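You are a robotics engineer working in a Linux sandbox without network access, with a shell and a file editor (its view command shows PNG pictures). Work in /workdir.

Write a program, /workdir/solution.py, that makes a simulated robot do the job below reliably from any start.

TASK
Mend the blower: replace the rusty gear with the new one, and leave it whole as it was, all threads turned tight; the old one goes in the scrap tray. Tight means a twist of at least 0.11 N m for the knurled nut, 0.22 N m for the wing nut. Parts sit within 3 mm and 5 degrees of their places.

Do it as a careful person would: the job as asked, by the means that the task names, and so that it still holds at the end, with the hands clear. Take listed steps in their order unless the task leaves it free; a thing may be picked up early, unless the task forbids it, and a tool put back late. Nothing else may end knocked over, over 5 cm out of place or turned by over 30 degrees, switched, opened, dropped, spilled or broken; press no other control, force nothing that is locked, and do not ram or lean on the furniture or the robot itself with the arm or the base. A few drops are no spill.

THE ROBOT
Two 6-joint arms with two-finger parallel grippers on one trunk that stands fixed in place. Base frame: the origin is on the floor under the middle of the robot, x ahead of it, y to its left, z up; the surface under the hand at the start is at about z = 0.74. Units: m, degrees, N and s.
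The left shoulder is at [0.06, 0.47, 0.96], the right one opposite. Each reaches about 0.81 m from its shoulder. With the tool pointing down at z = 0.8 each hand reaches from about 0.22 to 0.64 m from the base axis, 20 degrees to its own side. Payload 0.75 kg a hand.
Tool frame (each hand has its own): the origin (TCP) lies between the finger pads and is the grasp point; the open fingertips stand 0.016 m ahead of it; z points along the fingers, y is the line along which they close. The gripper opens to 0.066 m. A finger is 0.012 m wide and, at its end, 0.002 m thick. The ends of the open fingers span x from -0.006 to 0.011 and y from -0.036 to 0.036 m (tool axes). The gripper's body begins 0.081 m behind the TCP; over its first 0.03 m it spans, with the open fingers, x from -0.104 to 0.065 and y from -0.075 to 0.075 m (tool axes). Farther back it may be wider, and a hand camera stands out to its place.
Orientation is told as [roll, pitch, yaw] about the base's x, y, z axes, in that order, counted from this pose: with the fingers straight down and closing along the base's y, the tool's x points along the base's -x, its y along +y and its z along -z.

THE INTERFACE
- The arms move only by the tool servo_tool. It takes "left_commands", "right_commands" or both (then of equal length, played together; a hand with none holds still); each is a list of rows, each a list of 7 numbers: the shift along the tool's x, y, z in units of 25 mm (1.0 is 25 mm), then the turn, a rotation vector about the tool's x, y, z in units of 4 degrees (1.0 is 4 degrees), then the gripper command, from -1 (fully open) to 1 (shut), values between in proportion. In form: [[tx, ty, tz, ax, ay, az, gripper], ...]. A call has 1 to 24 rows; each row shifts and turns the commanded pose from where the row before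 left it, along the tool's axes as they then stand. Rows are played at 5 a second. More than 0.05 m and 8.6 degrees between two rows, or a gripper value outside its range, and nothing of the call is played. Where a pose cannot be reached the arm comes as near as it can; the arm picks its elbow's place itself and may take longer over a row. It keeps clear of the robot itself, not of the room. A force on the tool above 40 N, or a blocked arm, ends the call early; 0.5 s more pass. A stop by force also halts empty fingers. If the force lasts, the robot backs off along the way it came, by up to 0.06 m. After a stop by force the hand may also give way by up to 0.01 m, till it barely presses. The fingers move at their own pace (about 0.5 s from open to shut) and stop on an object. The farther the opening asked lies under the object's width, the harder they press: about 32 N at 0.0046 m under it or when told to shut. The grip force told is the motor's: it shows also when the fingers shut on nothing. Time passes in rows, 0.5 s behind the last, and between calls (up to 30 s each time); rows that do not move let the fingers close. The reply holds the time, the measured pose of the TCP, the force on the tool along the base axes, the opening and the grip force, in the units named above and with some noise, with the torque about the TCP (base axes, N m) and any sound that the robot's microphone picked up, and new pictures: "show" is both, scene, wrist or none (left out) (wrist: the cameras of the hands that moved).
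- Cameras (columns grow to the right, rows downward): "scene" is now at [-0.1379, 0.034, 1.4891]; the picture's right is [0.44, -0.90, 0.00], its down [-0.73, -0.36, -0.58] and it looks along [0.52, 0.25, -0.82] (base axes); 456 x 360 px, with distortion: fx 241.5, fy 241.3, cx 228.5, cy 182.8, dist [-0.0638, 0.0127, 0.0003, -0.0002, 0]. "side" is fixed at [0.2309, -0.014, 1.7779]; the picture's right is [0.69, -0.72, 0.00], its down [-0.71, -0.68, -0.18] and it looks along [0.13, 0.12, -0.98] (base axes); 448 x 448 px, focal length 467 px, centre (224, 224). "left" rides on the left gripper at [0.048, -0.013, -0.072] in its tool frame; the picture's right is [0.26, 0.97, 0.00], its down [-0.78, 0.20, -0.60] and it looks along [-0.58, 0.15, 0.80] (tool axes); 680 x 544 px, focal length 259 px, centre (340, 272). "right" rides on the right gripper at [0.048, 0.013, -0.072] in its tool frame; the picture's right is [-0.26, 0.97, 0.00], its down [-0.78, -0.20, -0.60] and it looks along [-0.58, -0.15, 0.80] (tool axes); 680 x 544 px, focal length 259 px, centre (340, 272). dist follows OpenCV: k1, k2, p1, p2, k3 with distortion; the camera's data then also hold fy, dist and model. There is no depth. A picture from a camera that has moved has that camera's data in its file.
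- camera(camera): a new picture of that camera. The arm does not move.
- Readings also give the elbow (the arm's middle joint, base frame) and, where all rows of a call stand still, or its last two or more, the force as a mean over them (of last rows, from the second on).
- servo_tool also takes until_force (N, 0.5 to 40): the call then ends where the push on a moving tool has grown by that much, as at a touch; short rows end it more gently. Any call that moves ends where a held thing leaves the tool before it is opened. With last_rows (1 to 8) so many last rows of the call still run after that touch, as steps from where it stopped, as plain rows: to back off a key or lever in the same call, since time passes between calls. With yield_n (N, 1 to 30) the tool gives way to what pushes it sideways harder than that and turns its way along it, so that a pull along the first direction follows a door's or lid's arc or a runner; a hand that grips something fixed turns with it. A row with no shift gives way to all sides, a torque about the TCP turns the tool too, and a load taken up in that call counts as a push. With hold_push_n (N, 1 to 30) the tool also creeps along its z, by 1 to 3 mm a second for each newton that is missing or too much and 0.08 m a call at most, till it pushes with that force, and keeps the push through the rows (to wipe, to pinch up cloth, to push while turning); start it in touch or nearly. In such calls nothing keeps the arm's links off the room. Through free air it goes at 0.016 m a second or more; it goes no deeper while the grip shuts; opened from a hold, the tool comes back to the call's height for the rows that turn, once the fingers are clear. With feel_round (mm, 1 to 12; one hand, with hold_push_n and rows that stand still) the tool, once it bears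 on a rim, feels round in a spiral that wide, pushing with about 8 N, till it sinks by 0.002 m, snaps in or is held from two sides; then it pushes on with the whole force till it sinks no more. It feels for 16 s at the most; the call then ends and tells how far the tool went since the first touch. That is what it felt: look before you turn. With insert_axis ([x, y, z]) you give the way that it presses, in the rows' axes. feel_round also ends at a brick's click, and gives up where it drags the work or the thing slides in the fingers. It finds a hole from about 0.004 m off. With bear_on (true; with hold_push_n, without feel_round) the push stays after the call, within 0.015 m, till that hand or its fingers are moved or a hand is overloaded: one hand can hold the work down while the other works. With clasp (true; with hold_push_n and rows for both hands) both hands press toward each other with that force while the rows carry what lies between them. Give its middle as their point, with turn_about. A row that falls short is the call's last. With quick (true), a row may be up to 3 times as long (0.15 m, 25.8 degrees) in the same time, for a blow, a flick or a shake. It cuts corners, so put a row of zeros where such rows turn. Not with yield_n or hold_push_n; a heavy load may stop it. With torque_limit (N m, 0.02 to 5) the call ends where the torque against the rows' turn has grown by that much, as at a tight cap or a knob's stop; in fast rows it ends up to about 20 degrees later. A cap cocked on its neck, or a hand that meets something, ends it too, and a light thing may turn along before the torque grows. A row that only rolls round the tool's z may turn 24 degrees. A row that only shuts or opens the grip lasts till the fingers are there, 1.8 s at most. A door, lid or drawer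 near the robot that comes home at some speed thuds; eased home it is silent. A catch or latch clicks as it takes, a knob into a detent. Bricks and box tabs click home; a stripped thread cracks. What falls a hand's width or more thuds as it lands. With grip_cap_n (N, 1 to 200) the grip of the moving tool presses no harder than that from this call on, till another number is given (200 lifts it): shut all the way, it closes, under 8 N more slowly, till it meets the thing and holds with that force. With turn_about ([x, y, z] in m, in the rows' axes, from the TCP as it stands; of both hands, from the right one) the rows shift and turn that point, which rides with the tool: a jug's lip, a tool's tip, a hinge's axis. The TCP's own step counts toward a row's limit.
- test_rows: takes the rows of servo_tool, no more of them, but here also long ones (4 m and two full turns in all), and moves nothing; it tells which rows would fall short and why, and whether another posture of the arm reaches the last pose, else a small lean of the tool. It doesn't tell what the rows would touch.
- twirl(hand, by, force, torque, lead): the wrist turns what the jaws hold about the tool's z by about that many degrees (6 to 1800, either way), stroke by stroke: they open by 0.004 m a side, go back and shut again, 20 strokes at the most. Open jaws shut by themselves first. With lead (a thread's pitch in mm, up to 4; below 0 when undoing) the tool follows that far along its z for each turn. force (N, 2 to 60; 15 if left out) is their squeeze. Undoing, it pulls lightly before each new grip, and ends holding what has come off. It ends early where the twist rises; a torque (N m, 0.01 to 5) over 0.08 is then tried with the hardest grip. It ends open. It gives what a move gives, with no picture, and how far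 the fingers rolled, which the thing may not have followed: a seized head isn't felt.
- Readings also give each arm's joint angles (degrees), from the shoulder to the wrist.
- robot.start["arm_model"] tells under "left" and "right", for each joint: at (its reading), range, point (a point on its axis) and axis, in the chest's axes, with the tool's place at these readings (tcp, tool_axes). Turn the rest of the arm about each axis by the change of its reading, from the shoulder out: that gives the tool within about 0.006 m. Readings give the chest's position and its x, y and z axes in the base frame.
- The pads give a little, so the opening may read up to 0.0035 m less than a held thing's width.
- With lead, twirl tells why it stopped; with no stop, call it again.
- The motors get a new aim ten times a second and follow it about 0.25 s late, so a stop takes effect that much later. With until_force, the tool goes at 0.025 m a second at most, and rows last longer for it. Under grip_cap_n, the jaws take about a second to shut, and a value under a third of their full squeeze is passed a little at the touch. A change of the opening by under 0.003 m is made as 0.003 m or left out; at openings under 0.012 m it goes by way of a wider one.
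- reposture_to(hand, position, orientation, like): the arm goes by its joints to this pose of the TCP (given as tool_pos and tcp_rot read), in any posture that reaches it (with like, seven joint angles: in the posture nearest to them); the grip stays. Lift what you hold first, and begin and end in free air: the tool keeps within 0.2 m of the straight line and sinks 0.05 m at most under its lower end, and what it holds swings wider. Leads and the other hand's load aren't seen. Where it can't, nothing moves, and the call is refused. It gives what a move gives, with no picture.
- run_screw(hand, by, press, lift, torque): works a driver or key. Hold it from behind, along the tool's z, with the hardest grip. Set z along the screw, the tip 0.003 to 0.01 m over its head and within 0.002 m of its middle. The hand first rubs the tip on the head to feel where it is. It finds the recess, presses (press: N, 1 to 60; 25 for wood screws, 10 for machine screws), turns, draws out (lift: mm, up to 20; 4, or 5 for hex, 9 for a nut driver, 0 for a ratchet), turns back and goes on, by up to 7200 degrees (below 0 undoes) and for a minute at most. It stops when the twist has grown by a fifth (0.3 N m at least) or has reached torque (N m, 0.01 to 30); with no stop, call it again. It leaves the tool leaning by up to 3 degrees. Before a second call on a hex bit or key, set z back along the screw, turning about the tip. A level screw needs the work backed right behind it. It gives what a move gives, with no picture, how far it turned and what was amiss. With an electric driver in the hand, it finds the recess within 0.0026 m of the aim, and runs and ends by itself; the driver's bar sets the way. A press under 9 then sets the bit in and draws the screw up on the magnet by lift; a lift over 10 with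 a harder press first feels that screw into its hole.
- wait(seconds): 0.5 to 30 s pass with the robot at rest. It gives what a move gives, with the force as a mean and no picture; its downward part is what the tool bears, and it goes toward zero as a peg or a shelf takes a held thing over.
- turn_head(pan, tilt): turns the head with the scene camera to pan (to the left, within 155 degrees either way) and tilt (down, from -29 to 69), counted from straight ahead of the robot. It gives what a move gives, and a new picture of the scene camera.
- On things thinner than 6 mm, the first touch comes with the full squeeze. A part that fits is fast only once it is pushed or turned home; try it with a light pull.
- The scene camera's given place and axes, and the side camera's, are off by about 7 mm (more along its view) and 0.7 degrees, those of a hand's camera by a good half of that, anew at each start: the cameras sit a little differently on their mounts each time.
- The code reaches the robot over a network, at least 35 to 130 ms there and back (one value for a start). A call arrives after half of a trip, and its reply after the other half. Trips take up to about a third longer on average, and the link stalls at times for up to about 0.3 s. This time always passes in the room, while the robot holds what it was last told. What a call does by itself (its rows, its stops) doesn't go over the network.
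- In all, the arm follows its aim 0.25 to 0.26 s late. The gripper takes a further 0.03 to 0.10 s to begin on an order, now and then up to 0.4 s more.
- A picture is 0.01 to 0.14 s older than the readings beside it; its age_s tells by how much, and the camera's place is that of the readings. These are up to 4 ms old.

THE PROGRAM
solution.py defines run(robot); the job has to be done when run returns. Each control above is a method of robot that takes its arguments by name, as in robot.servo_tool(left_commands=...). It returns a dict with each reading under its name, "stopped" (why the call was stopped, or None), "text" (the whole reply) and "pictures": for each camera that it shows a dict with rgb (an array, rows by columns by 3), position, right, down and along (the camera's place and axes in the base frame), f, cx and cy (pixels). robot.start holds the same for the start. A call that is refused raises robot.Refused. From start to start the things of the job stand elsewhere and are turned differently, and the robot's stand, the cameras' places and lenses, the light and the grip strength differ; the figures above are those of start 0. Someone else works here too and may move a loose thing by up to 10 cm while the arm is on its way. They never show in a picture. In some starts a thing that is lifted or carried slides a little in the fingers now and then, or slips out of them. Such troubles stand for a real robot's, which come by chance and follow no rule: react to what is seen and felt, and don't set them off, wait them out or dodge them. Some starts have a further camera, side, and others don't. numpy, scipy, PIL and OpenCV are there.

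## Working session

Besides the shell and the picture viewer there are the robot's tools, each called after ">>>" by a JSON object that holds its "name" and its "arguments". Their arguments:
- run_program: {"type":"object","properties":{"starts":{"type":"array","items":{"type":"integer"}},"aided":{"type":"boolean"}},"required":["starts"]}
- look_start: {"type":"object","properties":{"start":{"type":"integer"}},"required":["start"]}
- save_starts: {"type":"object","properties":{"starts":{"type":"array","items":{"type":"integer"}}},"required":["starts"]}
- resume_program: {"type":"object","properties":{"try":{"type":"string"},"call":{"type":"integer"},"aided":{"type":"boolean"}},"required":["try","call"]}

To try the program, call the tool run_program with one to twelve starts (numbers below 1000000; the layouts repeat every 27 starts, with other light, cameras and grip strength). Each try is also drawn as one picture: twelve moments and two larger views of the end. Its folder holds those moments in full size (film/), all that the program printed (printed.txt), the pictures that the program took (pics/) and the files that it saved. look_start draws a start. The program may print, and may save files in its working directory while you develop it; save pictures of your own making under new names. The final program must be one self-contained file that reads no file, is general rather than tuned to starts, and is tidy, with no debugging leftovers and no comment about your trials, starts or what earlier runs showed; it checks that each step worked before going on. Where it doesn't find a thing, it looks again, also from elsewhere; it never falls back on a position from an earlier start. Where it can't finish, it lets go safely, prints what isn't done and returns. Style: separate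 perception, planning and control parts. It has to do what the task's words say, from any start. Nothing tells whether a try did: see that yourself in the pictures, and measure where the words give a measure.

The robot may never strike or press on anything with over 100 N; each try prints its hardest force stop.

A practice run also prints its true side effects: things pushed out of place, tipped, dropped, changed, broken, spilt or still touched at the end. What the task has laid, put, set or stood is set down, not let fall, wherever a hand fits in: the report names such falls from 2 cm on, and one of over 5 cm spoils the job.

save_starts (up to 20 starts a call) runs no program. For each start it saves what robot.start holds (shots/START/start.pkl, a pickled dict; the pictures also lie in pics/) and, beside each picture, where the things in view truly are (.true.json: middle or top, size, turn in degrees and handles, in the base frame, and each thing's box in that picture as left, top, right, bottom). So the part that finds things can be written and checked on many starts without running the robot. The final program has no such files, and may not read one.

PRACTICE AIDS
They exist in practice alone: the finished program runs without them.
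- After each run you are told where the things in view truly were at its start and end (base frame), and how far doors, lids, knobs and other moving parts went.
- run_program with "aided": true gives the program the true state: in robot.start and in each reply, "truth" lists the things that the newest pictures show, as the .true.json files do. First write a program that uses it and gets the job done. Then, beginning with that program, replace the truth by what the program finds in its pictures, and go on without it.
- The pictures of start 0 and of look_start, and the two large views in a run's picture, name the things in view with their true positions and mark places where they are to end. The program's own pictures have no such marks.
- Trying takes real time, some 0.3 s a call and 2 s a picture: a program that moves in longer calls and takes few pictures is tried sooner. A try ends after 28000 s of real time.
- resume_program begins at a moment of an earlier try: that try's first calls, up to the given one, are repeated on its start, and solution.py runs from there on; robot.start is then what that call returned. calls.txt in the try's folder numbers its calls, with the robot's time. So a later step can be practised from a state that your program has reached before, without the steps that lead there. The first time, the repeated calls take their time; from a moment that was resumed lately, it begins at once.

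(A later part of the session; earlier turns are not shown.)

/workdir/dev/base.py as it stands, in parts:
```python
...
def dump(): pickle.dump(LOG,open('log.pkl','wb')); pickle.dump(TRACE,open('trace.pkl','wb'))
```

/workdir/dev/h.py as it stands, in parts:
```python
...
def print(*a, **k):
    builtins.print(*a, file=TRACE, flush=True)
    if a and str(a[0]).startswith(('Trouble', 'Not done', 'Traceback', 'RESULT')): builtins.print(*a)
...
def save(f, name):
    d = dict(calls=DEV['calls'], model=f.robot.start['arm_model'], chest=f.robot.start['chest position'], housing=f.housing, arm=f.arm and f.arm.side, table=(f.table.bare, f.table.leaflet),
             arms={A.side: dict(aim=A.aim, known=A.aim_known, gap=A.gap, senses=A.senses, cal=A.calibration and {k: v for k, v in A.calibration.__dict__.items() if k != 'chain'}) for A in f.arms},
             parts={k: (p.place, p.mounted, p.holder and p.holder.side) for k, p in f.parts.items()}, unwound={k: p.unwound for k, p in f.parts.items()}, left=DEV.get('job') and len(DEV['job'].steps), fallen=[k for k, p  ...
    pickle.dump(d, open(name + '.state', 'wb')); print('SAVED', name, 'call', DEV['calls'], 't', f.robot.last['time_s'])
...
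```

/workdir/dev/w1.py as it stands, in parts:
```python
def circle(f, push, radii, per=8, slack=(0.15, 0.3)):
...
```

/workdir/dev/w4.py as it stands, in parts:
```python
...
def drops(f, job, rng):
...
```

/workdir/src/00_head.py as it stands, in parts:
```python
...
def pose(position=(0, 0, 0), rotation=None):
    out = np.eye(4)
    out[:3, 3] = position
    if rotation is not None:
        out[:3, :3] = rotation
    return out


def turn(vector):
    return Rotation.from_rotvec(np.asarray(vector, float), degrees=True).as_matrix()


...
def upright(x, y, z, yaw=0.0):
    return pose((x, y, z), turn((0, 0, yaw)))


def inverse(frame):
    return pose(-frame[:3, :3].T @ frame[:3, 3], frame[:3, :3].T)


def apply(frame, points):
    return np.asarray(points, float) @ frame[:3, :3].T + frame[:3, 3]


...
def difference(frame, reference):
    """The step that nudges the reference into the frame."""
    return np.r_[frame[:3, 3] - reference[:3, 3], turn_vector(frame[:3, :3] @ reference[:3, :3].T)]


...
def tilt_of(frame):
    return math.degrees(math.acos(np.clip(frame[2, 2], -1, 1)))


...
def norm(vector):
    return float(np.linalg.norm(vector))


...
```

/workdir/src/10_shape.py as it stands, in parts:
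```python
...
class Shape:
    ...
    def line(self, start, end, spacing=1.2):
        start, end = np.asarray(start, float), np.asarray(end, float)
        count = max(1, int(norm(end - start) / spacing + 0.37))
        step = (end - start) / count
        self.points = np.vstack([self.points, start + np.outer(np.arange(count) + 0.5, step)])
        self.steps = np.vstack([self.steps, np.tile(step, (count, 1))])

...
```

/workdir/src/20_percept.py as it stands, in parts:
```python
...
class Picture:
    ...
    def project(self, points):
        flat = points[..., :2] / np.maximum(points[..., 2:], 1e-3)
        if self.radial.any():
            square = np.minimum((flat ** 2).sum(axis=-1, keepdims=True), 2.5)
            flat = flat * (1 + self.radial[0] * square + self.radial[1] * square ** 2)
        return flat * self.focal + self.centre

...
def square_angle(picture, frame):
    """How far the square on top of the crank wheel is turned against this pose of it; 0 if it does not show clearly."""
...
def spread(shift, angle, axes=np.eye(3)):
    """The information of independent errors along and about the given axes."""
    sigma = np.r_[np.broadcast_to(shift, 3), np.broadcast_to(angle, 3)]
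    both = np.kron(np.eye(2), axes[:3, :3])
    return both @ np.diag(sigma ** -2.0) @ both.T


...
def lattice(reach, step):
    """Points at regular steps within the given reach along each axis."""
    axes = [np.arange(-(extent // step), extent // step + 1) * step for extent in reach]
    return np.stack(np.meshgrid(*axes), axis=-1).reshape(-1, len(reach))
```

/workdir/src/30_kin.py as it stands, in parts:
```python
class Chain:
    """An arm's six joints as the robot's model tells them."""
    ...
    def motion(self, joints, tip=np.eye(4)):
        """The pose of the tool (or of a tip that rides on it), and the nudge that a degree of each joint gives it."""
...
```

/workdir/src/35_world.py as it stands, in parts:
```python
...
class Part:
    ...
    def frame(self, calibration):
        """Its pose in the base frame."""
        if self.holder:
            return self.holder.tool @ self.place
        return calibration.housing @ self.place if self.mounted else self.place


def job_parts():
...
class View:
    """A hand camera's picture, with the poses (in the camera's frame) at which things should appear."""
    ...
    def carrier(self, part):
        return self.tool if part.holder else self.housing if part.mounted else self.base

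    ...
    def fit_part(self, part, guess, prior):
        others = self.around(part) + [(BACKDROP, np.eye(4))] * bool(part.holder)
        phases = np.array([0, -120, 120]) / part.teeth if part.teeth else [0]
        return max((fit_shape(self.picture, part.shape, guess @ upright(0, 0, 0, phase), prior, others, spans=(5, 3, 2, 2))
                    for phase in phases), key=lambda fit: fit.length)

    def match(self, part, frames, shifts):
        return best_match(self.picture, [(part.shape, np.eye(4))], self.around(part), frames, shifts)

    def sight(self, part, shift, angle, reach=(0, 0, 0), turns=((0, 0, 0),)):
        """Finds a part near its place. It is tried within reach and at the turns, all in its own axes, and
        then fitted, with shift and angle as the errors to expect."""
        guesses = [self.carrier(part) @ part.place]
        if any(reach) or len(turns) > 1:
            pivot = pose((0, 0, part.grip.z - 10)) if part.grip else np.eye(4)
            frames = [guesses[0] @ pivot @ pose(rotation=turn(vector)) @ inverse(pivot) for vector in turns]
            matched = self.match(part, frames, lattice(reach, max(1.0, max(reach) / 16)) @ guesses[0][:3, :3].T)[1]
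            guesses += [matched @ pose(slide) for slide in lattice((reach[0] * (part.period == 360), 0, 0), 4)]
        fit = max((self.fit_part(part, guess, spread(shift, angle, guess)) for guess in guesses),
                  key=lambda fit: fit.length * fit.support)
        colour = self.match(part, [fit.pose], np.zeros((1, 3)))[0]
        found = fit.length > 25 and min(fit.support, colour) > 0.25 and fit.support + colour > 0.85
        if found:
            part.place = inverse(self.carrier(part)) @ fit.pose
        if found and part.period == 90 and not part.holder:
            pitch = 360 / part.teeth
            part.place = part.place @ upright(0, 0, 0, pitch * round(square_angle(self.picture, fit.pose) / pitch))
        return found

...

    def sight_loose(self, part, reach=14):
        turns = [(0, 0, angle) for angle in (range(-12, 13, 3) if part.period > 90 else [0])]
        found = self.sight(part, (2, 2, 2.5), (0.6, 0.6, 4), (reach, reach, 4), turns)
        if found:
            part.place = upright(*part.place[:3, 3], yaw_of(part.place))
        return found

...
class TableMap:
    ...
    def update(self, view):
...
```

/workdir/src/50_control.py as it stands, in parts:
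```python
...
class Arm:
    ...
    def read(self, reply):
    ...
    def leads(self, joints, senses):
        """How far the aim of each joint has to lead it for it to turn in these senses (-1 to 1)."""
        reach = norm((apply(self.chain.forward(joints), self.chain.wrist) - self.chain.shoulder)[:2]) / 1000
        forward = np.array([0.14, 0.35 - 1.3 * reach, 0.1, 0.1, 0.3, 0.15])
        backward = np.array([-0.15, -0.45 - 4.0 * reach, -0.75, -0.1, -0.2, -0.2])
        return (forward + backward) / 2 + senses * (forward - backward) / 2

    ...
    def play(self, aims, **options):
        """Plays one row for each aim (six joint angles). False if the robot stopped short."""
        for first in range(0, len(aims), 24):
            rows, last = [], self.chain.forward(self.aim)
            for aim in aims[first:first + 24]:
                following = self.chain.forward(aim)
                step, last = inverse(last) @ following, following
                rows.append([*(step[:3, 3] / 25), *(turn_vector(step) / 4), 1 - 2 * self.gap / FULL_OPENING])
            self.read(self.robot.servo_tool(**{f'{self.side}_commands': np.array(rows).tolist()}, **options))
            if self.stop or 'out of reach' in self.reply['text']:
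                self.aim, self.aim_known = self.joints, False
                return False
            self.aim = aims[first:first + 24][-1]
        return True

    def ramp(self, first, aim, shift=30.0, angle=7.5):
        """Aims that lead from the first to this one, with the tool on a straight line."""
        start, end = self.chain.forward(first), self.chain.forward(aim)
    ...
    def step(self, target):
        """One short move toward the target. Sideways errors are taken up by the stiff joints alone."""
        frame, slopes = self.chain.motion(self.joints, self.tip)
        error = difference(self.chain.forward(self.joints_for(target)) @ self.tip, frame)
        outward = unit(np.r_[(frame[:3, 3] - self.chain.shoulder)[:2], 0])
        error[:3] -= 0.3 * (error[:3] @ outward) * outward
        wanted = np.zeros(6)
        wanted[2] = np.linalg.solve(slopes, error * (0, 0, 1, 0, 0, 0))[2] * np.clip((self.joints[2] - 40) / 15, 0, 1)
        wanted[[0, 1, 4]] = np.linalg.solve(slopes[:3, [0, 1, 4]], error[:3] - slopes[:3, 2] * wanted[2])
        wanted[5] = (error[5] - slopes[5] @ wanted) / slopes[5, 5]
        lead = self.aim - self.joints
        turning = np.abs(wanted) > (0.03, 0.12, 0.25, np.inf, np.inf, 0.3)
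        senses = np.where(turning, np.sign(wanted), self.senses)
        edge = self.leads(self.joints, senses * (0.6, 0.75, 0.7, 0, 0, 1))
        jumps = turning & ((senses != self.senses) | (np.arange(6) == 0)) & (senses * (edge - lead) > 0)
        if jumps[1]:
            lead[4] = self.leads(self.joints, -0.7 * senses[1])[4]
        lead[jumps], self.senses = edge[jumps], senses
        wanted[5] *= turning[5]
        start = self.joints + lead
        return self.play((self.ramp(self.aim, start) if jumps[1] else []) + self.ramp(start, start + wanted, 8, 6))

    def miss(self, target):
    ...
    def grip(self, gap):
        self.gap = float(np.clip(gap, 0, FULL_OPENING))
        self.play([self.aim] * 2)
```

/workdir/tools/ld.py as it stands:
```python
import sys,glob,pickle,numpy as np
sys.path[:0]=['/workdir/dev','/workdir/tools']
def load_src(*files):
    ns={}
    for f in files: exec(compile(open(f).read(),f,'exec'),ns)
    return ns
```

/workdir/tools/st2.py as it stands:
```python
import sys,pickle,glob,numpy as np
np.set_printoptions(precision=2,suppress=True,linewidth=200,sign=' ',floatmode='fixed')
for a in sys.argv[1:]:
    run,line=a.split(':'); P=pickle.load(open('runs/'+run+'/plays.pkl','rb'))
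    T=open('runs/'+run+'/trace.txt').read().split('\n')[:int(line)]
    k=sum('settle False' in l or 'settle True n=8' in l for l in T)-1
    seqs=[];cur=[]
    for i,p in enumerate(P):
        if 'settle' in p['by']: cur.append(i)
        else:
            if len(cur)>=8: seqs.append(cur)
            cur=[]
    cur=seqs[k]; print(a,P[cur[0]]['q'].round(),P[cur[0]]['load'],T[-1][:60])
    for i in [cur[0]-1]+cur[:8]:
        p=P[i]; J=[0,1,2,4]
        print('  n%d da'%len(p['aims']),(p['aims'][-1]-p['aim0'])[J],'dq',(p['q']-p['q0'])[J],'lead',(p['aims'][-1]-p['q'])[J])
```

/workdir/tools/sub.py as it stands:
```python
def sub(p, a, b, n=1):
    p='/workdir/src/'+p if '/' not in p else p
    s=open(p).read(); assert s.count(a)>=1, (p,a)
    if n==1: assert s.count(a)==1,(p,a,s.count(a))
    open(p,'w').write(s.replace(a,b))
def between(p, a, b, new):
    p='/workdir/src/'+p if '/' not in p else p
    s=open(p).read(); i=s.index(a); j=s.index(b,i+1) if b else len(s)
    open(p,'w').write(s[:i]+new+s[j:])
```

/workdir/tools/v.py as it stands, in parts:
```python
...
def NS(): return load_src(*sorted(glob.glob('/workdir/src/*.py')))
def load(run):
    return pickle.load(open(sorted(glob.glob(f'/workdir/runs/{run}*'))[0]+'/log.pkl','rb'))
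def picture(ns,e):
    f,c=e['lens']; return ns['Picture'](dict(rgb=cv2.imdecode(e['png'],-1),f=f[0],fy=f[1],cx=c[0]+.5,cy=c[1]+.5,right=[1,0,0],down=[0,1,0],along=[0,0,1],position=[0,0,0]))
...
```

```bash
cd /workdir; python - <<'E'
import re
s=open('tools/st2.py').read()
s=s.replace("""    k=sum('settle False' in l or 'settle True n=8' in l for l in T)-1""","""    k=sum('settle' in l and 'n=0' not in l for l in T)-1""").replace("if len(cur)>=8:","if cur:")
open('tools/st2.py','w').write(s)
E
python tools/st2.py 055_start16:333 055_start7:355 055_start9:363 055_start2:104 055_start11:169 055_start16:239
```

```text
055_start16:333 [ 37.00  21.00 128.00  -0.00  32.00  63.00] None     settle False n=8 miss [-1.   1.4 -3.8 -0.1] tool [ 71.  
  n1 da [-0.31  0.45  0.00 -0.21] dq [-0.07  0.06  0.02 -0.30] lead [-0.12 -0.09  0.09  0.21]
  n1 da [-0.03  0.41  0.00 -0.03] dq [-0.03  0.04 -0.00 -0.03] lead [-0.12  0.29  0.09  0.22]
  n1 da [ 0.00  0.38  0.00  0.01] dq [-0.02  0.01  0.01 -0.11] lead [-0.09  0.65  0.09  0.34]
  n1 da [-0.01  0.36 -0.00  0.09] dq [-0.01  0.01 -0.02  0.01] lead [-0.09  1.00  0.11  0.42]
  n1 da [ 0.00  0.36 -0.00  0.10] dq [-0.00  0.02 -0.00 -0.02] lead [-0.09  1.35  0.11  0.54]
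  n1 da [ 0.00  0.34 -0.00  0.12] dq [-0.12  0.04 -0.09  0.13] lead [ 0.04  1.65  0.19  0.52]
  n1 da [ 0.01  0.34 -0.00  0.14] dq [ 0.03  0.05 -0.07  0.11] lead [ 0.02  1.93  0.26  0.56]
  n1 da [ 0.01  0.32 -0.00  0.15] dq [-0.02  0.12 -0.31  0.55] lead [ 0.06  2.14  0.57  0.16]
  n1 da [ 0.01  0.36 -0.00  0.15] dq [-0.03  0.01  0.02 -0.12] lead [ 0.11  2.50  0.55  0.42]
055_start7:355 [ 52.00  56.00  38.00  -0.00  77.00 -47.00] None     settle False n=8 miss [-1.9  1.7 -1.4 -0.2] tool [-84.4 
  n4 da [ 0.02  4.17  0.56 -1.45] dq [-0.01  1.95  0.84 -1.38] lead [ 0.04 -0.44 -0.88 -0.00]
  n1 da [ 0.11  0.02  0.00 -0.31] dq [-0.01  0.31 -0.60  0.01] lead [ 0.16 -0.73 -0.28 -0.32]
055_start9:363 [ 20.00  25.00 114.00  -0.00  43.00  64.00] None     settle False n=8 miss [ 0.9  1.7 -2.1  0.5] tool [ 72.  
  n1 da [-0.29  0.34  0.03 -0.01] dq [ 0.05  0.35  0.01 -0.04] lead [-0.57 -0.22 -0.23  0.30]
  n1 da [-0.31 -0.01 -0.00  0.16] dq [-0.38  0.07  0.01 -0.04] lead [-0.50 -0.30 -0.24  0.50]
055_start2:104 [40.00 30.00 79.00 -0.00 71.00 41.00] crank     settle False n=8 miss [ 2.5 -1.4  1.5 -0.1] tool [-40.4 
  n1 da [-0.01  0.11  0.16  0.03] dq [ 0.03  0.24  0.07  0.33] lead [ 0.05 -0.36 -0.21 -0.38]
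  n1 da [-0.18  0.00  0.00 -0.09] dq [ 0.04  0.06 -0.09  0.09] lead [-0.17 -0.42 -0.12 -0.55]
  n1 da [-0.05  0.00  0.00 -0.08] dq [-0.01  0.04  0.03 -0.42] lead [-0.21 -0.46 -0.15 -0.21]
  n1 da [-0.08 -0.00 -0.00  0.18] dq [ 0.02  0.04 -0.05  0.07] lead [-0.32 -0.50 -0.11 -0.11]
  n1 da [-0.07 -0.00 -0.00  0.16] dq [-0.11 -0.07  0.23 -0.17] lead [-0.27 -0.44 -0.34  0.22]
  n1 da [ 0.40 -0.00 -0.00  0.06] dq [ 0.11  0.10 -0.13  0.11] lead [ 0.02 -0.54 -0.21  0.17]
  n1 da [-0.20 -0.00  0.00  0.09] dq [ 0.06  0.04 -0.03  0.06] lead [-0.24 -0.58 -0.18  0.20]
  n2 da [-0.11 -1.70 -0.19  0.42] dq [ 0.01 -0.02  0.03  0.41] lead [-0.37 -2.26 -0.40  0.21]
  n1 da [-0.12 -0.15 -0.19  0.09] dq [-0.07 -0.07 -0.01  0.44] lead [-0.42 -2.33 -0.57 -0.14]
055_start11:169 [ 45.00  44.00  60.00  -7.00  75.00 -47.00] None     settle False n=8 miss [ 4.1 -1.8  3.7  0.2] tool [-43.7 
  n4 da [ 0.03  3.33  2.80 -3.36] dq [-0.05  1.19  2.14 -2.87] lead [ 0.15 -0.44  0.17 -0.60]
  n1 da [ 0.15  0.09  0.12 -0.45] dq [ 0.00  0.22  0.08 -0.64] lead [ 0.30 -0.57  0.22 -0.40]
055_start16:239 [ 46.00  34.00  79.00  -0.00  69.00 -46.00] None     settle False n=8 miss [ 5.5  3.9 -0.7  0.5] tool [-35.9 
  n4 da [ 0.14  3.56  2.42 -3.45] dq [ 0.00  1.40  1.89 -3.01] lead [ 0.54  0.32 -0.59 -0.14]
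  n1 da [ 0.42  0.29  0.29 -1.08] dq [ 0.42  0.33  0.26 -0.73] lead [ 0.53  0.27 -0.56 -0.50]
  n1 da [-0.01 -0.00 -0.00 -0.39] dq [ 0.01  0.06  0.05 -0.68] lead [ 0.51  0.21 -0.62 -0.21]
```

```bash
cd /workdir; cat > tools/lead2.py <<'E'
import sys; sys.path.insert(0,'/workdir/tools')
from v import *
np.set_printoptions(precision=3,suppress=True,linewidth=200)
ns=NS(); globals().update({k:v for k,v in ns.items() if not k.startswith('__')})
D=[]
for r,run in enumerate(sorted(glob.glob('runs/055*'))):
    P=pickle.load(open(run+'/plays.pkl','rb')); st=pickle.load(open(run+'/s00.state','rb'))
    C={s:Chain({'arm_model':st['model'],'chest position':st['chest']},s) for s in('left','right')}
    for p in P:
        c=C[p['side']]; frame,S=c.motion(p['q']); wrist=apply(frame,c.wrist)
        tau=np.degrees(S[:3]).T@p['force']/1000+S[3:].T@p['torque']
        mom=(np.degrees(S[:3]).T+np.cross(S[3:].T,wrist-frame[:3,3]))[:3]@p['force']/1000
        reach=norm((wrist-c.shoulder)[:2])/1000; el=apply(np.eye(4),wrist)
        D.append(np.r_[r,p['call'],p['ok'] and not p['opt'],'step' in p['by'],reach,p['aims'][-1]-p['q'],tau,p['q'],mom,p['side']=='left'])
D=np.array(D); np.save('out/lead2.npy',D)
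E
python tools/lead2.py; python - <<'E'
import numpy as np,cv2
np.set_printoptions(precision=3,suppress=True,linewidth=200)
D=np.load('out/lead2.npy'); D=D[(D[:,2]>0)&(D[:,3]>0)]; print(len(D))
lead,tau,q,mom,reach=D[:,5:11],D[:,11:17],D[:,17:23],D[:,23:26],D[:,4]
im=np.full((6*150,1500,3),255,np.uint8)
for j in range(6):
    up=np.sin(np.radians(q[:,1]+11)); fore=np.cos(np.radians(q[:,1]+q[:,2]-90))
    X=np.c_[tau[:,j],np.ones(len(D)),reach,fore]
    # slope from differences
    dl,dt=np.diff(lead[:,j]),np.diff(tau[:,j]); ok=np.diff(D[:,1])==1
    k=np.polyfit(dl[ok],dt[ok],1)[0]; print(j,'dtau/dlead',k,'res tau',np.std(dt[ok]-k*dl[ok])/1.41,'in deg',np.std(dt[ok]-k*dl[ok])/1.41/k)
    y=lead[:,j]-tau[:,j]/k; w=np.ones(len(D))
    for it in range(10):
        b=np.linalg.lstsq(X[:,1:]*w[:,None],y*w,rcond=None)[0]; r=y-X[:,1:]@b; w=1/np.sqrt(1+(r/0.1)**2)
    print('  ',b,'mad',np.median(abs(r))*1.48,'p90',np.percentile(abs(r),90))
    for i in range(3000): cv2.circle(im,(i//2,int(j*150+75-r[i]*60)),1,(0,0,200) if D[i,0]%2 else (200,0,0),-1)
    cv2.line(im,(0,j*150+75),(1500,j*150+75),(0,0,0))
cv2.imwrite('out/a.png',im)
E
```

```text
5367
0 dtau/dlead -1.2473045193499923 res tau 0.2670596126521756 in deg -0.21410939230088602
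   [ 0.035  0.604 -0.403] mad 0.2797106238878412 p90 0.5283460852265084
1 dtau/dlead -1.53438767049561 res tau 0.8377203299872159 in deg -0.5459639347314559
   [-1.154 -5.274  3.077] mad 0.8113872005770774 p90 1.5026921295115785
2 dtau/dlead -0.6915317962011022 res tau 1.3093443676509937 in deg -1.893397201464656
   [-2.463  0.38   1.721] mad 2.625641831533997 p90 4.350325546449743
3 dtau/dlead -0.178020975196186 res tau 0.11696387414512968 in deg -0.6570229941512845
   [ 0.215 -0.883  0.211] mad 0.7967530247526675 p90 1.3560783399233804
4 dtau/dlead -1.5573312972806383 res tau 0.6653725399000245 in deg -0.42725176143436955
   [-0.376  2.058 -0.862] mad 0.5741191789637738 p90 1.1691430331475436
5 dtau/dlead -0.06481712534989328 res tau 0.027746629166565152 in deg -0.42807558985043503
   [-0.119 -0.426  0.498] mad 0.534077121913812 p90 0.9084200477906718
```

View /workdir/out/a.png

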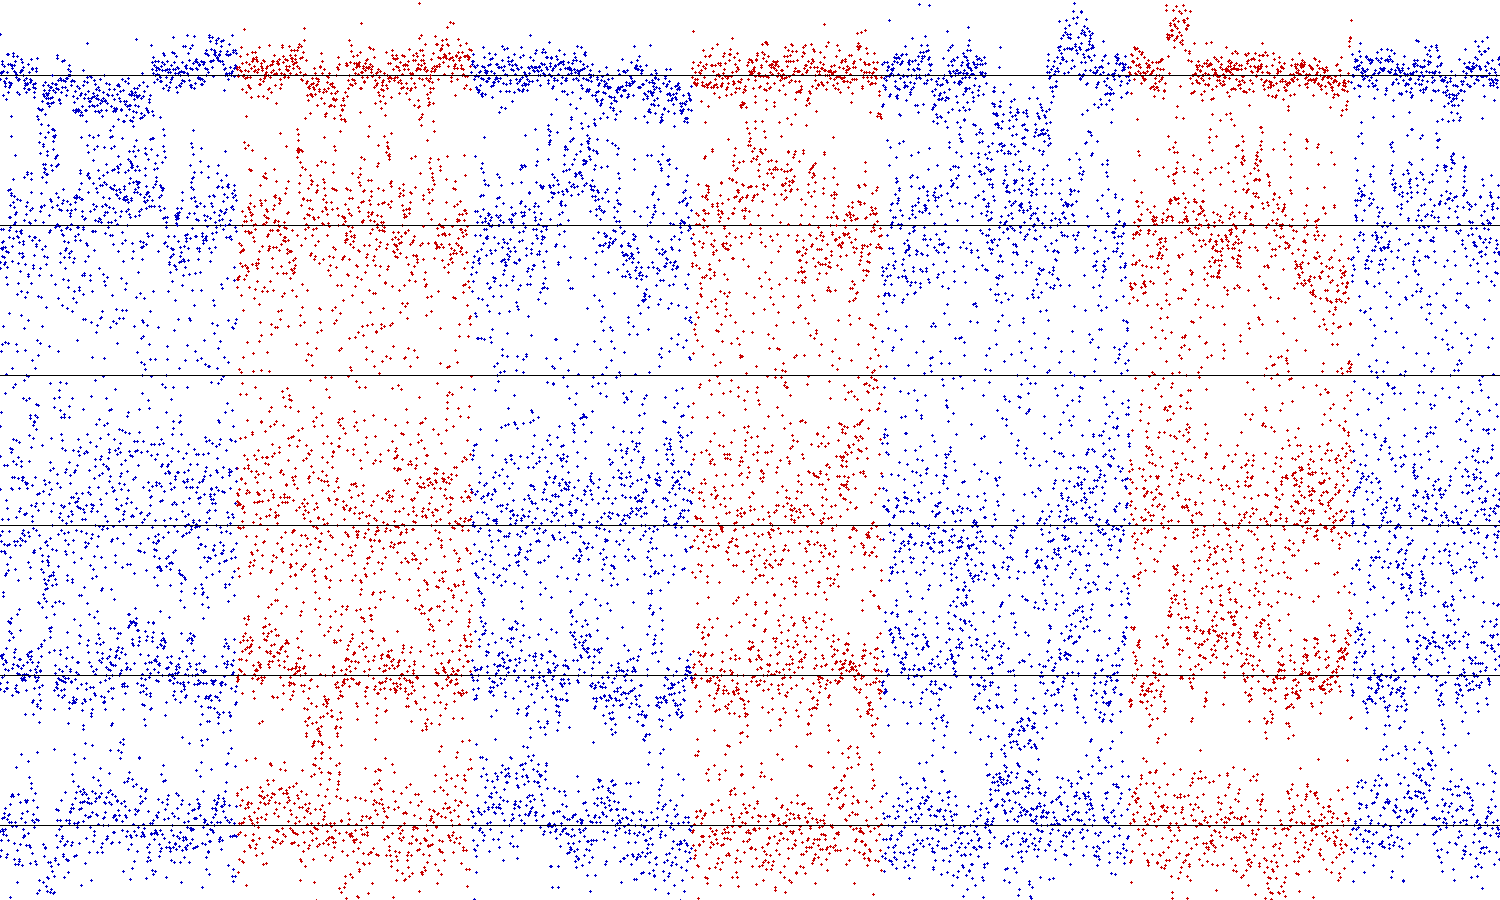

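```bash
cd /workdir; PYTHONPATH=tools python - <<'E'
from sub import *
between('35_world.py',"    def sight(self, part, shift","    def sight_loose",'''    def best_fit(self, part, guesses, shift, angle):
        """Fits a part from each guess, with shift and angle as the errors to expect. If the best fit is good, the
        part takes its place. Gives the share of the edges that were found then, and else 0."""
        fit = max((self.fit_part(part, guess, spread(shift, angle, guess)) for guess in guesses),
                  key=lambda fit: fit.length * fit.support)
        colour = self.match(part, [fit.pose], np.zeros((1, 3)))[0]
        if fit.length < 25 or min(fit.support, colour) < 0.25 or fit.support + colour < 0.85:
            return 0.0
        part.place = inverse(self.carrier(part)) @ fit.pose
        if part.period == 90 and not part.holder:
            pitch = 360 / part.teeth
            part.place = part.place @ upright(0, 0, 0, pitch * round(square_angle(self.picture, fit.pose) / pitch))
        return fit.support

    def sight(self, part, shift, angle, reach=(0, 0, 0), turns=((0, 0, 0),)):
        """Finds a part near its place. It is tried within reach and at the turns, all in its own axes, and then fitted."""
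        guesses = [self.carrier(part) @ part.place]
        if any(reach) or len(turns) > 1:
            pivot = pose((0, 0, part.grip.z - 10)) if part.grip else np.eye(4)
            frames = [guesses[0] @ pivot @ pose(rotation=turn(vector)) @ inverse(pivot) for vector in turns]
            matched = self.match(part, frames, lattice(reach, max(1.0, max(reach) / 16)) @ guesses[0][:3, :3].T)[1]
            guesses += [matched @ pose(slide) for slide in lattice((reach[0] * (part.period == 360), 0, 0), 4)]
        return self.best_fit(part, guesses, shift, angle)

    def sight_held(self, part):
        """Learns how a part sits in the fingers, also after it has slid or swung."""
        place, pads = part.place, pose((3, 0, 12))
        if self.sight(part, 1.5, 2.5) > 0.6:
            return True
        swung = [self.tool @ pads @ pose(rotation=turn((0, angle, 0))) @ inverse(pads) @ place for angle in range(-28, 29, 4)]
        swings = [place[1, :3] * angle for angle in range(-60, 61, 5)]
        return self.best_fit(part, swung, 1.5, 2.5) > 0.5 or self.sight(part, 1.5, 2.5, (8, 8, 8), swings) > 0

''')
sub('50_control.py',"""        start = self.joints + lead
        return self.play((self.ramp(self.aim, start) if jumps[1] else []) + self.ramp(start, start + wanted, 8, 6))
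""","""        start, pan = self.joints + lead, self.joints[0]
        done = self.play((self.ramp(self.aim, start) if jumps[1] else []) + self.ramp(start, start + wanted, 8, 6))
        if not self.aim_known and abs(self.joints[0] - pan) > 0.1:
            self.aim = np.r_[self.joints[0] + self.leads(self.joints, np.sign(self.joints[0] - pan))[0], self.aim[1:]]
        return done
""")
sub('50_control.py',"""                return True
            self.step(target if""","""                return True
            if self.push > 12:
                break
            self.step(target if""")
E
cat > tools/held.py <<'E'
import sys,time; sys.path.insert(0,'/workdir/tools')
from v import *
ns=NS(); globals().update({k:v for k,v in ns.items() if not k.startswith('__')})
np.set_printoptions(precision=1,suppress=True,linewidth=200)
class Cal: pass
class A: pass
def view(e,P):
    v=View.__new__(View); v.picture=picture(ns,e); v.opening=e['opening']; v.arm=A(); v.parts=list(P.values())
    class V(View): tool=e['tool']; base=e['base']; housing=e['housing']
    v.__class__=V
    for k,p in P.items():
        p.mounted=False; p.holder=None; p.place=None
        if k in e['parts']:
            if k in e['held']: p.holder=v.arm; p.place=inverse(e['tool'])@e['parts'][k]
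            else: p.place=inverse(e['base'])@e['parts'][k]
    return v
if __name__=='__main__':
  P=job_parts(); import collections; S=collections.defaultdict(list)
  for run in sorted(glob.glob('runs/054*')):
    L=pickle.load(open(run+'/log.pkl','rb'))
    for i,e in enumerate(L):
        if not e['held'] or (i%2 and '11' not in run): continue
        k=e['held'][0]; p=P[k]; v=view(e,P); p0=p.place; s=v.sight(p,1.5,2.5); S[k].append(s)
        if s<0.6:
            p.place=p0; t=time.time(); r=v.sight_held(p); t=time.time()-t; d=difference(p.place,p0); s2=v.sight(p,1.5,2.5)
            name='wing nut' if 'wing' in p.name else p.name; b=inverse(e['base'])@e['tool']@p.place
            T=sorted([x for x in e['truth'] if x['name']==name],key=lambda x:norm(np.array(x['centre'])*1000-b[:3,3]))
            print(run[-7:],i,k,'%.2f -> %.2f'%(s,s2),r,d,'tilt %.1f true'%tilt_of(b),T and T[0]['tilt'],'%.1fs'%t)
  for k in S: print(k,len(S[k]),np.percentile(S[k],[5,25,50,75])*100)
E
python tools/held.py 2>&1 | tail -90
```

```text
_start1 102 wheel 0.60 -> 0.61 True [-0.   0.1  0.1 -0.1  0.1 -0.1] tilt 2.0 true 2 1.3s
start10 102 wheel 0.51 -> 0.48 True [ 0.1 -0.  -0.2  0.  -0.  -0.1] tilt 0.6 true 1 1.8s
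start11 41 inner 0.00 -> 0.00 False [0. 0. 0. 0. 0. 0.] tilt 1.2 true 1 1.4s
start11 59 outer 0.49 -> 0.48 True [ 0.1  0.2  0.5 -1.  -4.5  0.2] tilt 4.9 true 0 1.2s
start11 91 new 0.56 -> 0.57 True [-0.   0.   0.  -0.   0.  -0.1] tilt 0.1 true 1 1.3s
start11 92 new 0.57 -> 0.58 True [ 0.  0. -0. -0. -0. -0.] tilt 0.1 true 1 1.4s
start11 93 new 0.57 -> 0.56 True [ 0. -0. -0.  0.  0.  0.] tilt 0.1 true 1 1.4s
start11 94 new 0.57 -> 0.57 True [-0. -0.  0.  0. -0.  0.] tilt 0.1 true 1 1.5s
start11 95 new 0.53 -> 0.53 True [-0.   0.1  0.1 -0.1  0.  -0. ] tilt 0.3 true 1 1.4s
start11 96 new 0.44 -> 0.45 True [ 0.   0.  -0.1 -0.  -0.1 -0. ] tilt 0.7 true 0 2.7s
start11 101 wheel 0.57 -> 0.56 True [ 0.1 -0.  -0.2 -0.1 -0.  -1.5] tilt 0.6 true 1 1.4s
start11 104 wheel 0.57 -> 0.58 True [ 0.  -0.1  0.   0.1  0.1  0.2] tilt 0.2 true 0 1.9s
start11 108 wheel 0.52 -> 0.53 True [ 0.1 -0.  -0.3  0.  -0.   0. ] tilt 0.1 true 0 1.7s
start11 127 bridge 0.40 -> 0.89 True [ 1.5 -0.2  0.4 -0.6  5.   0.5] tilt 6.7 true 7 0.7s
start11 128 bridge 0.40 -> 0.91 True [ 1.4 -0.2  0.5 -0.7  4.9  0.5] tilt 6.9 true 7 0.7s
start11 129 bridge 0.31 -> 0.32 True [ 3.2 -0.4 -1.3 -0.1 -0.5  0.1] tilt 14.6 true 11 2.5s
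start11 130 bridge 0.38 -> 0.88 True [-3.9  0.9  3.4  1.5 -0.1 -1.3] tilt 12.1 true 12 2.7s
start12 62 outer 0.59 -> 0.81 True [ 1.8 -0.4  1.1 -0.2  2.8 -3.7] tilt 3.2 true 2 0.4s
_start2 134 outer 0.43 -> 0.79 True [-0.2  0.2  0.2  0.7 -0.1 -3.2] tilt 4.2 true 6 1.7s
_start5 104 wheel 0.58 -> 0.58 True [ 0.1  0.  -0.2 -0.1 -0.  -0.1] tilt 0.2 true 0 1.7s
_start6 78 rusty 0.57 -> 0.66 True [ 0.1  0.1  0.9  0.1  0.9 -0.3] tilt 1.3 true 1 1.3s
_start8 98 wheel 0.56 -> 0.54 True [-0.   0.   0.2  0.   0.1  0.1] tilt 1.0 true 0 1.3s
knurl 41 [83.5 87.3 90.2 94.1]
crank 172 [75.3 78.3 80.4 83.5]
inner 47 [74.3 81.2 84.8 87.3]
outer 56 [71.8 79.4 82.5 84.8]
bridge 121 [82.  91.7 93.4 95.7]
wheel 66 [57.  65.4 72.9 78.1]
rusty 34 [61.3 71.1 79.8 82.5]
new 46 [56.6 68.9 78.4 82.2]
```

```bash
cd /workdir; PYTHONPATH=tools python - <<'E'
from sub import *
between('35_world.py',"    def sight(self, part, shift","    def sight_loose",'''    def guesses(self, part, reach, turns):
        """Where a part should appear, and where its colours match best within reach and at the turns (in its own axes)."""
        guesses = [self.carrier(part) @ part.place]
        if any(reach) or len(turns) > 1:
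            pivot = pose((0, 0, part.grip.z - 10)) if part.grip else np.eye(4)
            frames = [guesses[0] @ pivot @ pose(rotation=turn(vector)) @ inverse(pivot) for vector in turns]
            matched = self.match(part, frames, lattice(reach, max(1.0, max(reach) / 16)) @ guesses[0][:3, :3].T)[1]
            guesses += [matched @ pose(slide) for slide in lattice((reach[0] * (part.period == 360), 0, 0), 4)]
        return guesses

    def sight(self, part, shift, angle, reach=(0, 0, 0), turns=((0, 0, 0),)):
        return self.best_fit(part, self.guesses(part, reach, turns), shift, angle)

    def sight_held(self, part):
        """Learns how a part sits in the fingers, also after it has slid or swung."""
        place, pads, usual = part.place, pose((3, 0, 12)), 0.5 if part.teeth else 0.7
        if self.sight(part, 1.5, 2.5) > usual:
            return True
        part.place = place
        guesses = [self.tool @ pads @ pose((slide, 0, 0), turn((0, angle, 0))) @ inverse(pads) @ place
                   for angle in range(-28, 29, 4) for slide in (0, -4, 4)]
        guesses += self.guesses(part, (8, 8, 8), [place[1, :3] * angle for angle in range(-60, 61, 5)])
        if self.best_fit(part, guesses, 1.5, 2.5) > usual - 0.25:
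            return True
        part.place = place
        return False

''')
E
sed -i 's/(i%2 and .11. not in run)/(i%2==0 and "11" not in run)/; s/if s<0.6:/if s<(0.5 if p.teeth else 0.7):/' tools/held.py; python tools/held.py 2>&1 | tail -90
```

```text
_start1 173 crank 0.69 -> 0.70 True [-0.2  0.1  0.3  0.  -0.2  0. ] tilt 0.6 true 0 3.1s
start11 41 inner 0.00 -> 0.00 False [0. 0. 0. 0. 0. 0.] tilt 1.2 true 1 2.2s
start11 59 outer 0.49 -> 0.46 True [ 0.1  0.1  0.3 -0.6 -4.4  0. ] tilt 4.8 true 0 1.9s
start11 96 new 0.44 -> 0.44 True [-0.   0.  -0.1 -0.  -0.1  0. ] tilt 0.6 true 0 5.0s
start11 127 bridge 0.40 -> 0.89 True [ 1.5 -0.2  0.4 -0.6  5.   0.5] tilt 6.7 true 7 3.6s
start11 128 bridge 0.40 -> 0.91 True [ 1.4 -0.2  0.5 -0.7  4.9  0.5] tilt 6.9 true 7 3.5s
start11 129 bridge 0.31 -> 0.31 False [0. 0. 0. 0. 0. 0.] tilt 15.1 true 11 3.5s
start11 130 bridge 0.38 -> 0.90 True [-3.8  1.6  4.8  0.2 -1.1 -0.2] tilt 12.1 true 12 3.8s
start11 132 bridge 0.62 -> 0.62 True [-0.3 -0.7  0.1  2.6 -0.2  0.3] tilt 20.5 true 19 3.3s
_start2 135 outer 0.65 -> 0.82 True [-0.7 -0.1 -0.1  3.  -3.1 -5.5] tilt 5.7 true 7 2.7s
knurl 43 [80.  86.8 90.4 94.9]
crank 158 [74.3 77.8 79.5 82.4]
inner 45 [75.9 80.8 83.7 87.8]
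outer 56 [75.9 79.3 81.  85.9]
bridge 119 [87.  92.  93.4 95.3]
wheel 62 [60.5 67.7 73.4 77.6]
rusty 28 [62.4 73.1 78.2 81.1]
new 45 [52.8 63.6 76.7 81.6]
```

```bash
cd /workdir; cat > tools/dr.py <<'E'
import sys; sys.path.insert(0,'/workdir/tools')
from v import *
ns=NS(); globals().update({k:v for k,v in ns.items() if not k.startswith('__')})
D=[]
for run in sorted(glob.glob('runs/055*')):
    L=pickle.load(open(run+'/log.pkl','rb'))
    for i,e in enumerate(L):
        if 'drop' in e: D.append(dict(run=run[9:],i=i,views=L[i:i+e['drop']['n']],**e['drop']))
pickle.dump(D,open('out/drops.pkl','wb'))
for k in ('inner','outer','bridge','wheel','rusty','new','crank','knurl'):
    s=''
    for n,d in enumerate(D):
        if d['name']!=k: continue
        if not d['truth']: s+=f' [{n}: none]'; continue
        c,yaw,tilt,ft=d['truth'][0]; c=np.array(c)*1000; e=d['views'][0]; H=inverse(e['base'])@e['housing']
        s+=f" [{n}: d{norm(c[:2]-d['frame'][:2,3]):.0f} r{norm(c[:2]-H[:2,3]):.0f} t{tilt} z{ft[0]*1000-740:.0f}]"
    print(k,s)
E
python tools/dr.py
```

```text
inner  [0: d86 r155 t97 z-8] [7: d20 r135 t16 z-4] [14: d105 r119 t114 z-7] [22: d141 r339 t101 z-8] [29: d156 r249 t101 z-8] [32: d134 r114 t101 z-8] [39: d99 r180 t0 z0] [46: d110 r179 t101 z-8] [52: d138 r122 t114 z-7] [58: d72 r171 t114 z-7] [65: d26 r176 t101 z-7] [73: d10 r202 t0 z0]
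outer  [1: d19 r142 t0 z0] [8: d35 r66 t96 z42] [15: d50 r172 t101 z-8] [23: d104 r161 t114 z-7] [33: d6 r137 t17 z-4] [40: d82 r248 t114 z-7] [47: d22 r82 t0 z50] [53: d3 r170 t0 z0] [59: d113 r147 t87 z-8] [66: d88 r176 t101 z-7] [74: d49 r315 t114 z-7]
bridge  [2: d10 r279 t11 z0] [9: d50 r314 t180 z0] [16: d50 r137 t0 z0] [24: d11 r203 t90 z0] [34: d41 r144 t147 z0] [41: d23 r315 t0 z0] [48: d79 r158 t180 z0] [54: d34 r174 t21 z0] [60: d2 r194 t10 z8] [67: d3 r340 t0 z0] [75: d16 r283 t15 z0]
wheel  [3: d72 r232 t8 z-2] [10: d28 r285 t13 z-3] [17: d138 r182 t110 z-20] [25: d78 r166 t110 z-20] [35: d19 r303 t11 z-1] [42: d58 r186 t0 z0] [49: d101 r170 t103 z-19] [55: d39 r178 t86 z-4] [61: d212 r351 t126 z-40] [68: d34 r210 t0 z0] [76: d72 r192 t103 z-15]
rusty  [4: d27 r236 t11 z0] [11: d22 r194 t0 z0] [18: d136 r177 t20 z5] [26: d41 r132 t127 z-21] [36: d13 r46 t0 z50] [43: d55 r148 t126 z-23] [50: d47 r153 t112 z-19] [56: d77 r197 t127 z-16] [62: d64 r175 t126 z-23] [69: d3 r165 t10 z-2] [77: d110 r222 t127 z-24]
new  [5: d27 r194 t127 z-21] [12: d19 r96 t4 z50] [19: d5 r69 t0 z50] [27: d109 r198 t99 z-15] [30: d8 r164 t0 z0] [37: d80 r128 t27 z-4] [44: d187 r308 t0 z0] [51: d62 r118 t126 z-23] [63: d66 r155 t180 z0] [70: d109 r51 t0 z50] [78: d33 r164 t126 z-19]
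crank  [6: d79 r241 t87 z-8] [13: d85 r159 t0 z0] [20: d45 r166 t87 z-8] [31: d129 r288 t87 z-8] [38: d68 r152 t0 z0] [71: d38 r141 t87 z-8] [79: d107 r146 t87 z-8]
knurl  [21: d3 r67 t10 z48] [28: d92 r256 t0 z0] [45: d2 r64 t0 z50] [57: d37 r153 t180 z0] [64: d48 r144 t90 z-2] [72: d53 r185 t180 z0] [80: d105 r92 t180 z50]
```

View /workdir/start0/pics/000_side.png

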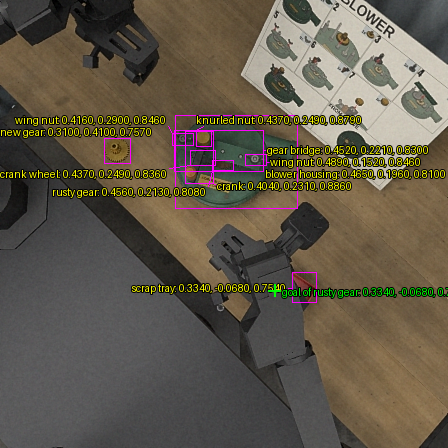

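```bash
cd /workdir; cat > tools/dr2.py <<'E'
import sys; sys.path.insert(0,'/workdir/tools')
from v import *
ns=NS(); globals().update({k:v for k,v in ns.items() if not k.startswith('__')})
D=pickle.load(open('out/drops.pkl','rb')); ims=[]
for n in map(int,sys.argv[1:]):
    d=D[n]; c=np.array(d['truth'][0][0])*1000; e=d['views'][-1]; pic=picture(ns,e); p=apply(e['base'],c); px=pic.project(p)
    h=int((110 if d['name']=='bridge' else 70 if d['name'] in('crank','wheel') else 50)*259/p[2])
    im=cv2.copyMakeBorder(cv2.imdecode(e['png'],-1),200,200,200,200,0)[int(px[1])+200-h:int(px[1])+200+h,int(px[0])+200-h:int(px[0])+200+h]
    im=cv2.resize(im,(215,215),interpolation=cv2.INTER_CUBIC)[...,::-1].copy(); cv2.putText(im,f"{n} t{d['truth'][0][2]}",(3,14),0,0.5,(0,255,255),1); ims.append(im)
while len(ims)%7: ims.append(ims[0]*0)
cv2.imwrite('out/a.png',np.vstack([np.hstack(ims[i:i+7]) for i in range(0,len(ims),7)]))
E
python tools/dr2.py 0 7 14 22 32 8 33 59 2 24 34 54 60 75 3 10 35 17 55 61 76 4 18 69 50 26 36 12 27 37 63 70 6 71 21 64 80 47 51 19 45 79
```

```text
(no output)
```

View /workdir/out/a.png

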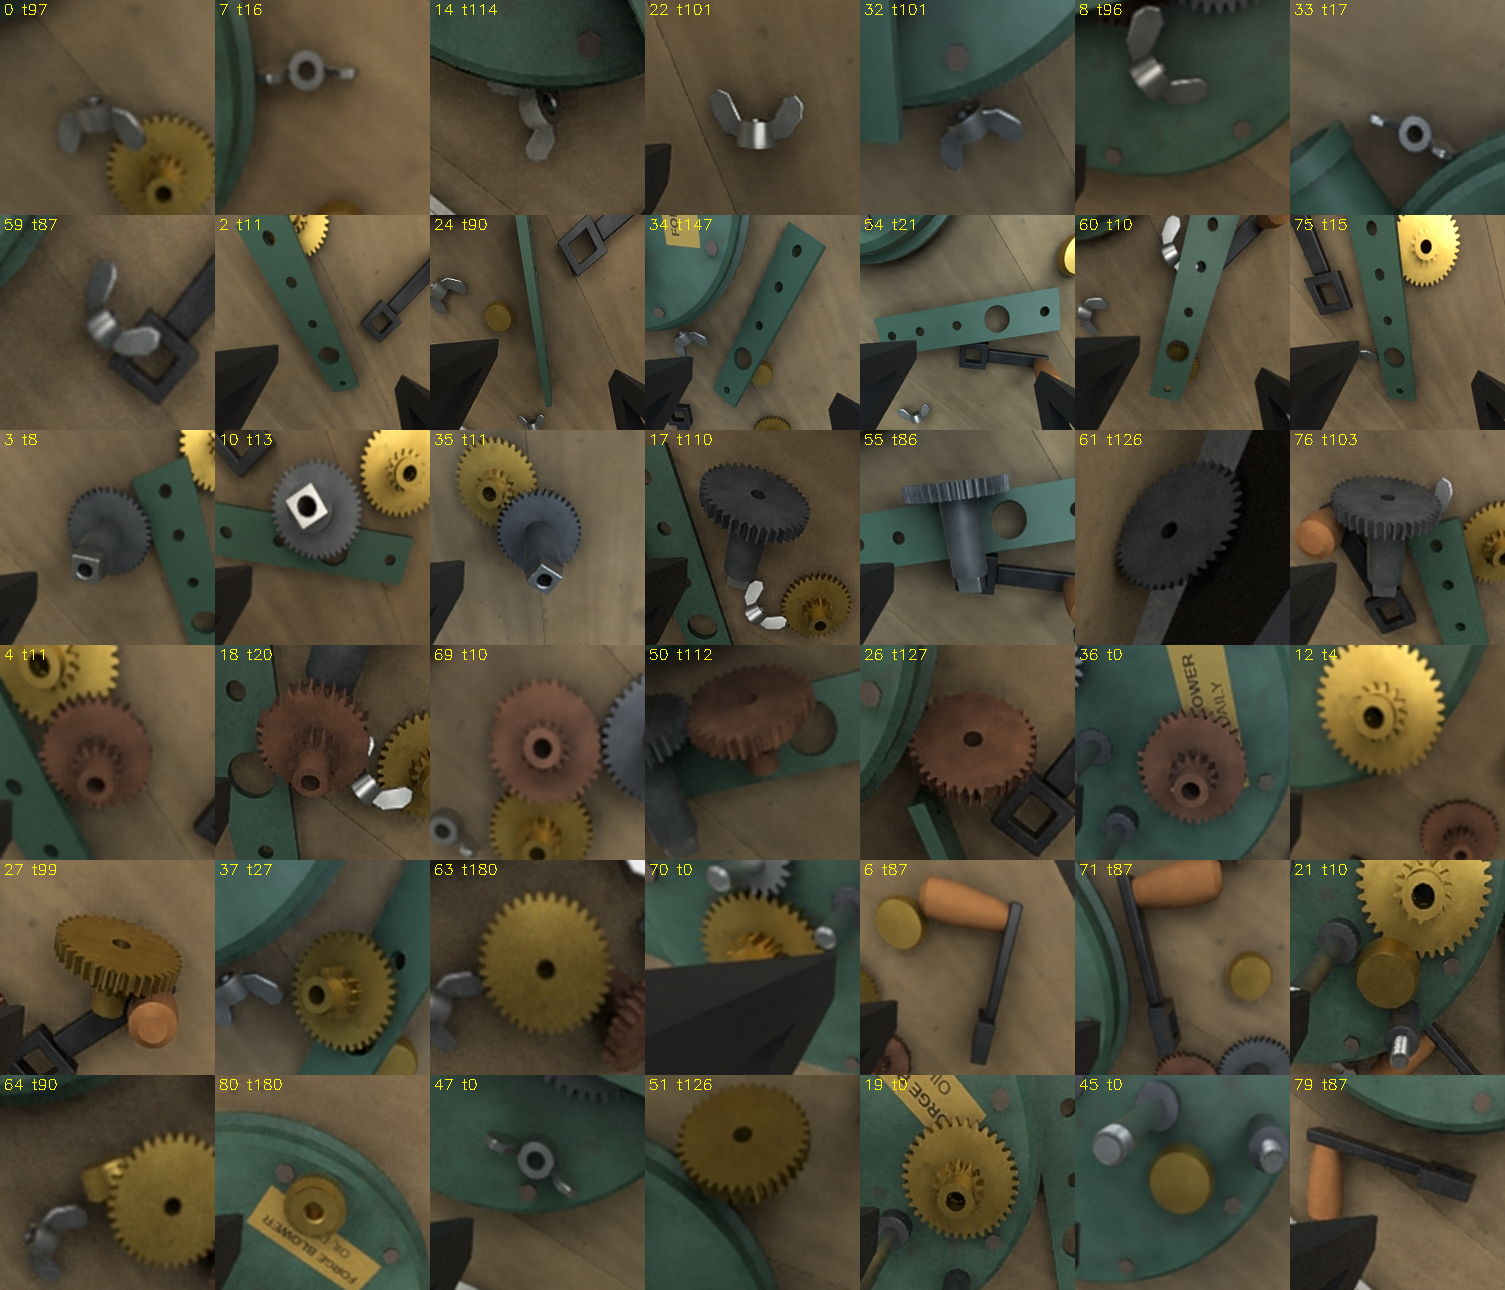

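```bash
cd /workdir; for d in runs/05[0-4]*; do f=$d/printed.txt; grep -n "slipped" $f | while IFS=: read n rest; do echo "== $d $rest"; head -$n $f | tail -4 | head -3 | cut -c1-150; done; done | head -70
```

```text
== runs/054_start11 Trouble: the outer wing nut slipped out of the fingers.
Trouble: the left arm was stopped on its way.
SAVED t01 call 446 t 551.5
 recover [call 446 t 552]
== runs/054_start12 Trouble: the gear bridge slipped out of the fingers.
Trouble: the left arm was stopped on its way.
SAVED t02 call 789 t 972.2
 recover [call 789 t 972]
== runs/054_start13 Trouble: the inner wing nut slipped out of the fingers.
Trouble: the left arm was stopped on its way.
SAVED t01 call 278 t 353.2
 recover [call 278 t 353]
== runs/054_start4 Trouble: the outer wing nut slipped out of the fingers.
    lower False n=6 miss [ 0.4 -0.8  0.7 -0.5] tool [ 67.9   0.4 119.7] sw 167 lean 3.7 op 17.5 push 9.3 Tz -0.03
   [903] stopped in row 1 (left hand): the held thing left the tool; the commanded pose is now the measured one []
    lift False tool [ 68.6   1.6 132.2] sw -169 lean 4.3 op 0.0 push -1.7 Tz -0.01
== runs/054_start6 Trouble: the crank slipped out of the fingers.
Trouble: the left arm was stopped on its way.
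SAVED t02 call 1380 t 1609.6
 recover [call 1380 t 1610]
== runs/054_start8 Trouble: the outer wing nut slipped out of the fingers.
Trouble: the left arm was stopped on its way.
SAVED t01 call 417 t 529.3
 recover [call 417 t 529]
== runs/054_start8 Trouble: the knurled nut slipped out of the fingers.
Trouble: the left arm was stopped on its way.
SAVED t02 call 1209 t 1455.9
 recover [call 1209 t 1456]
```

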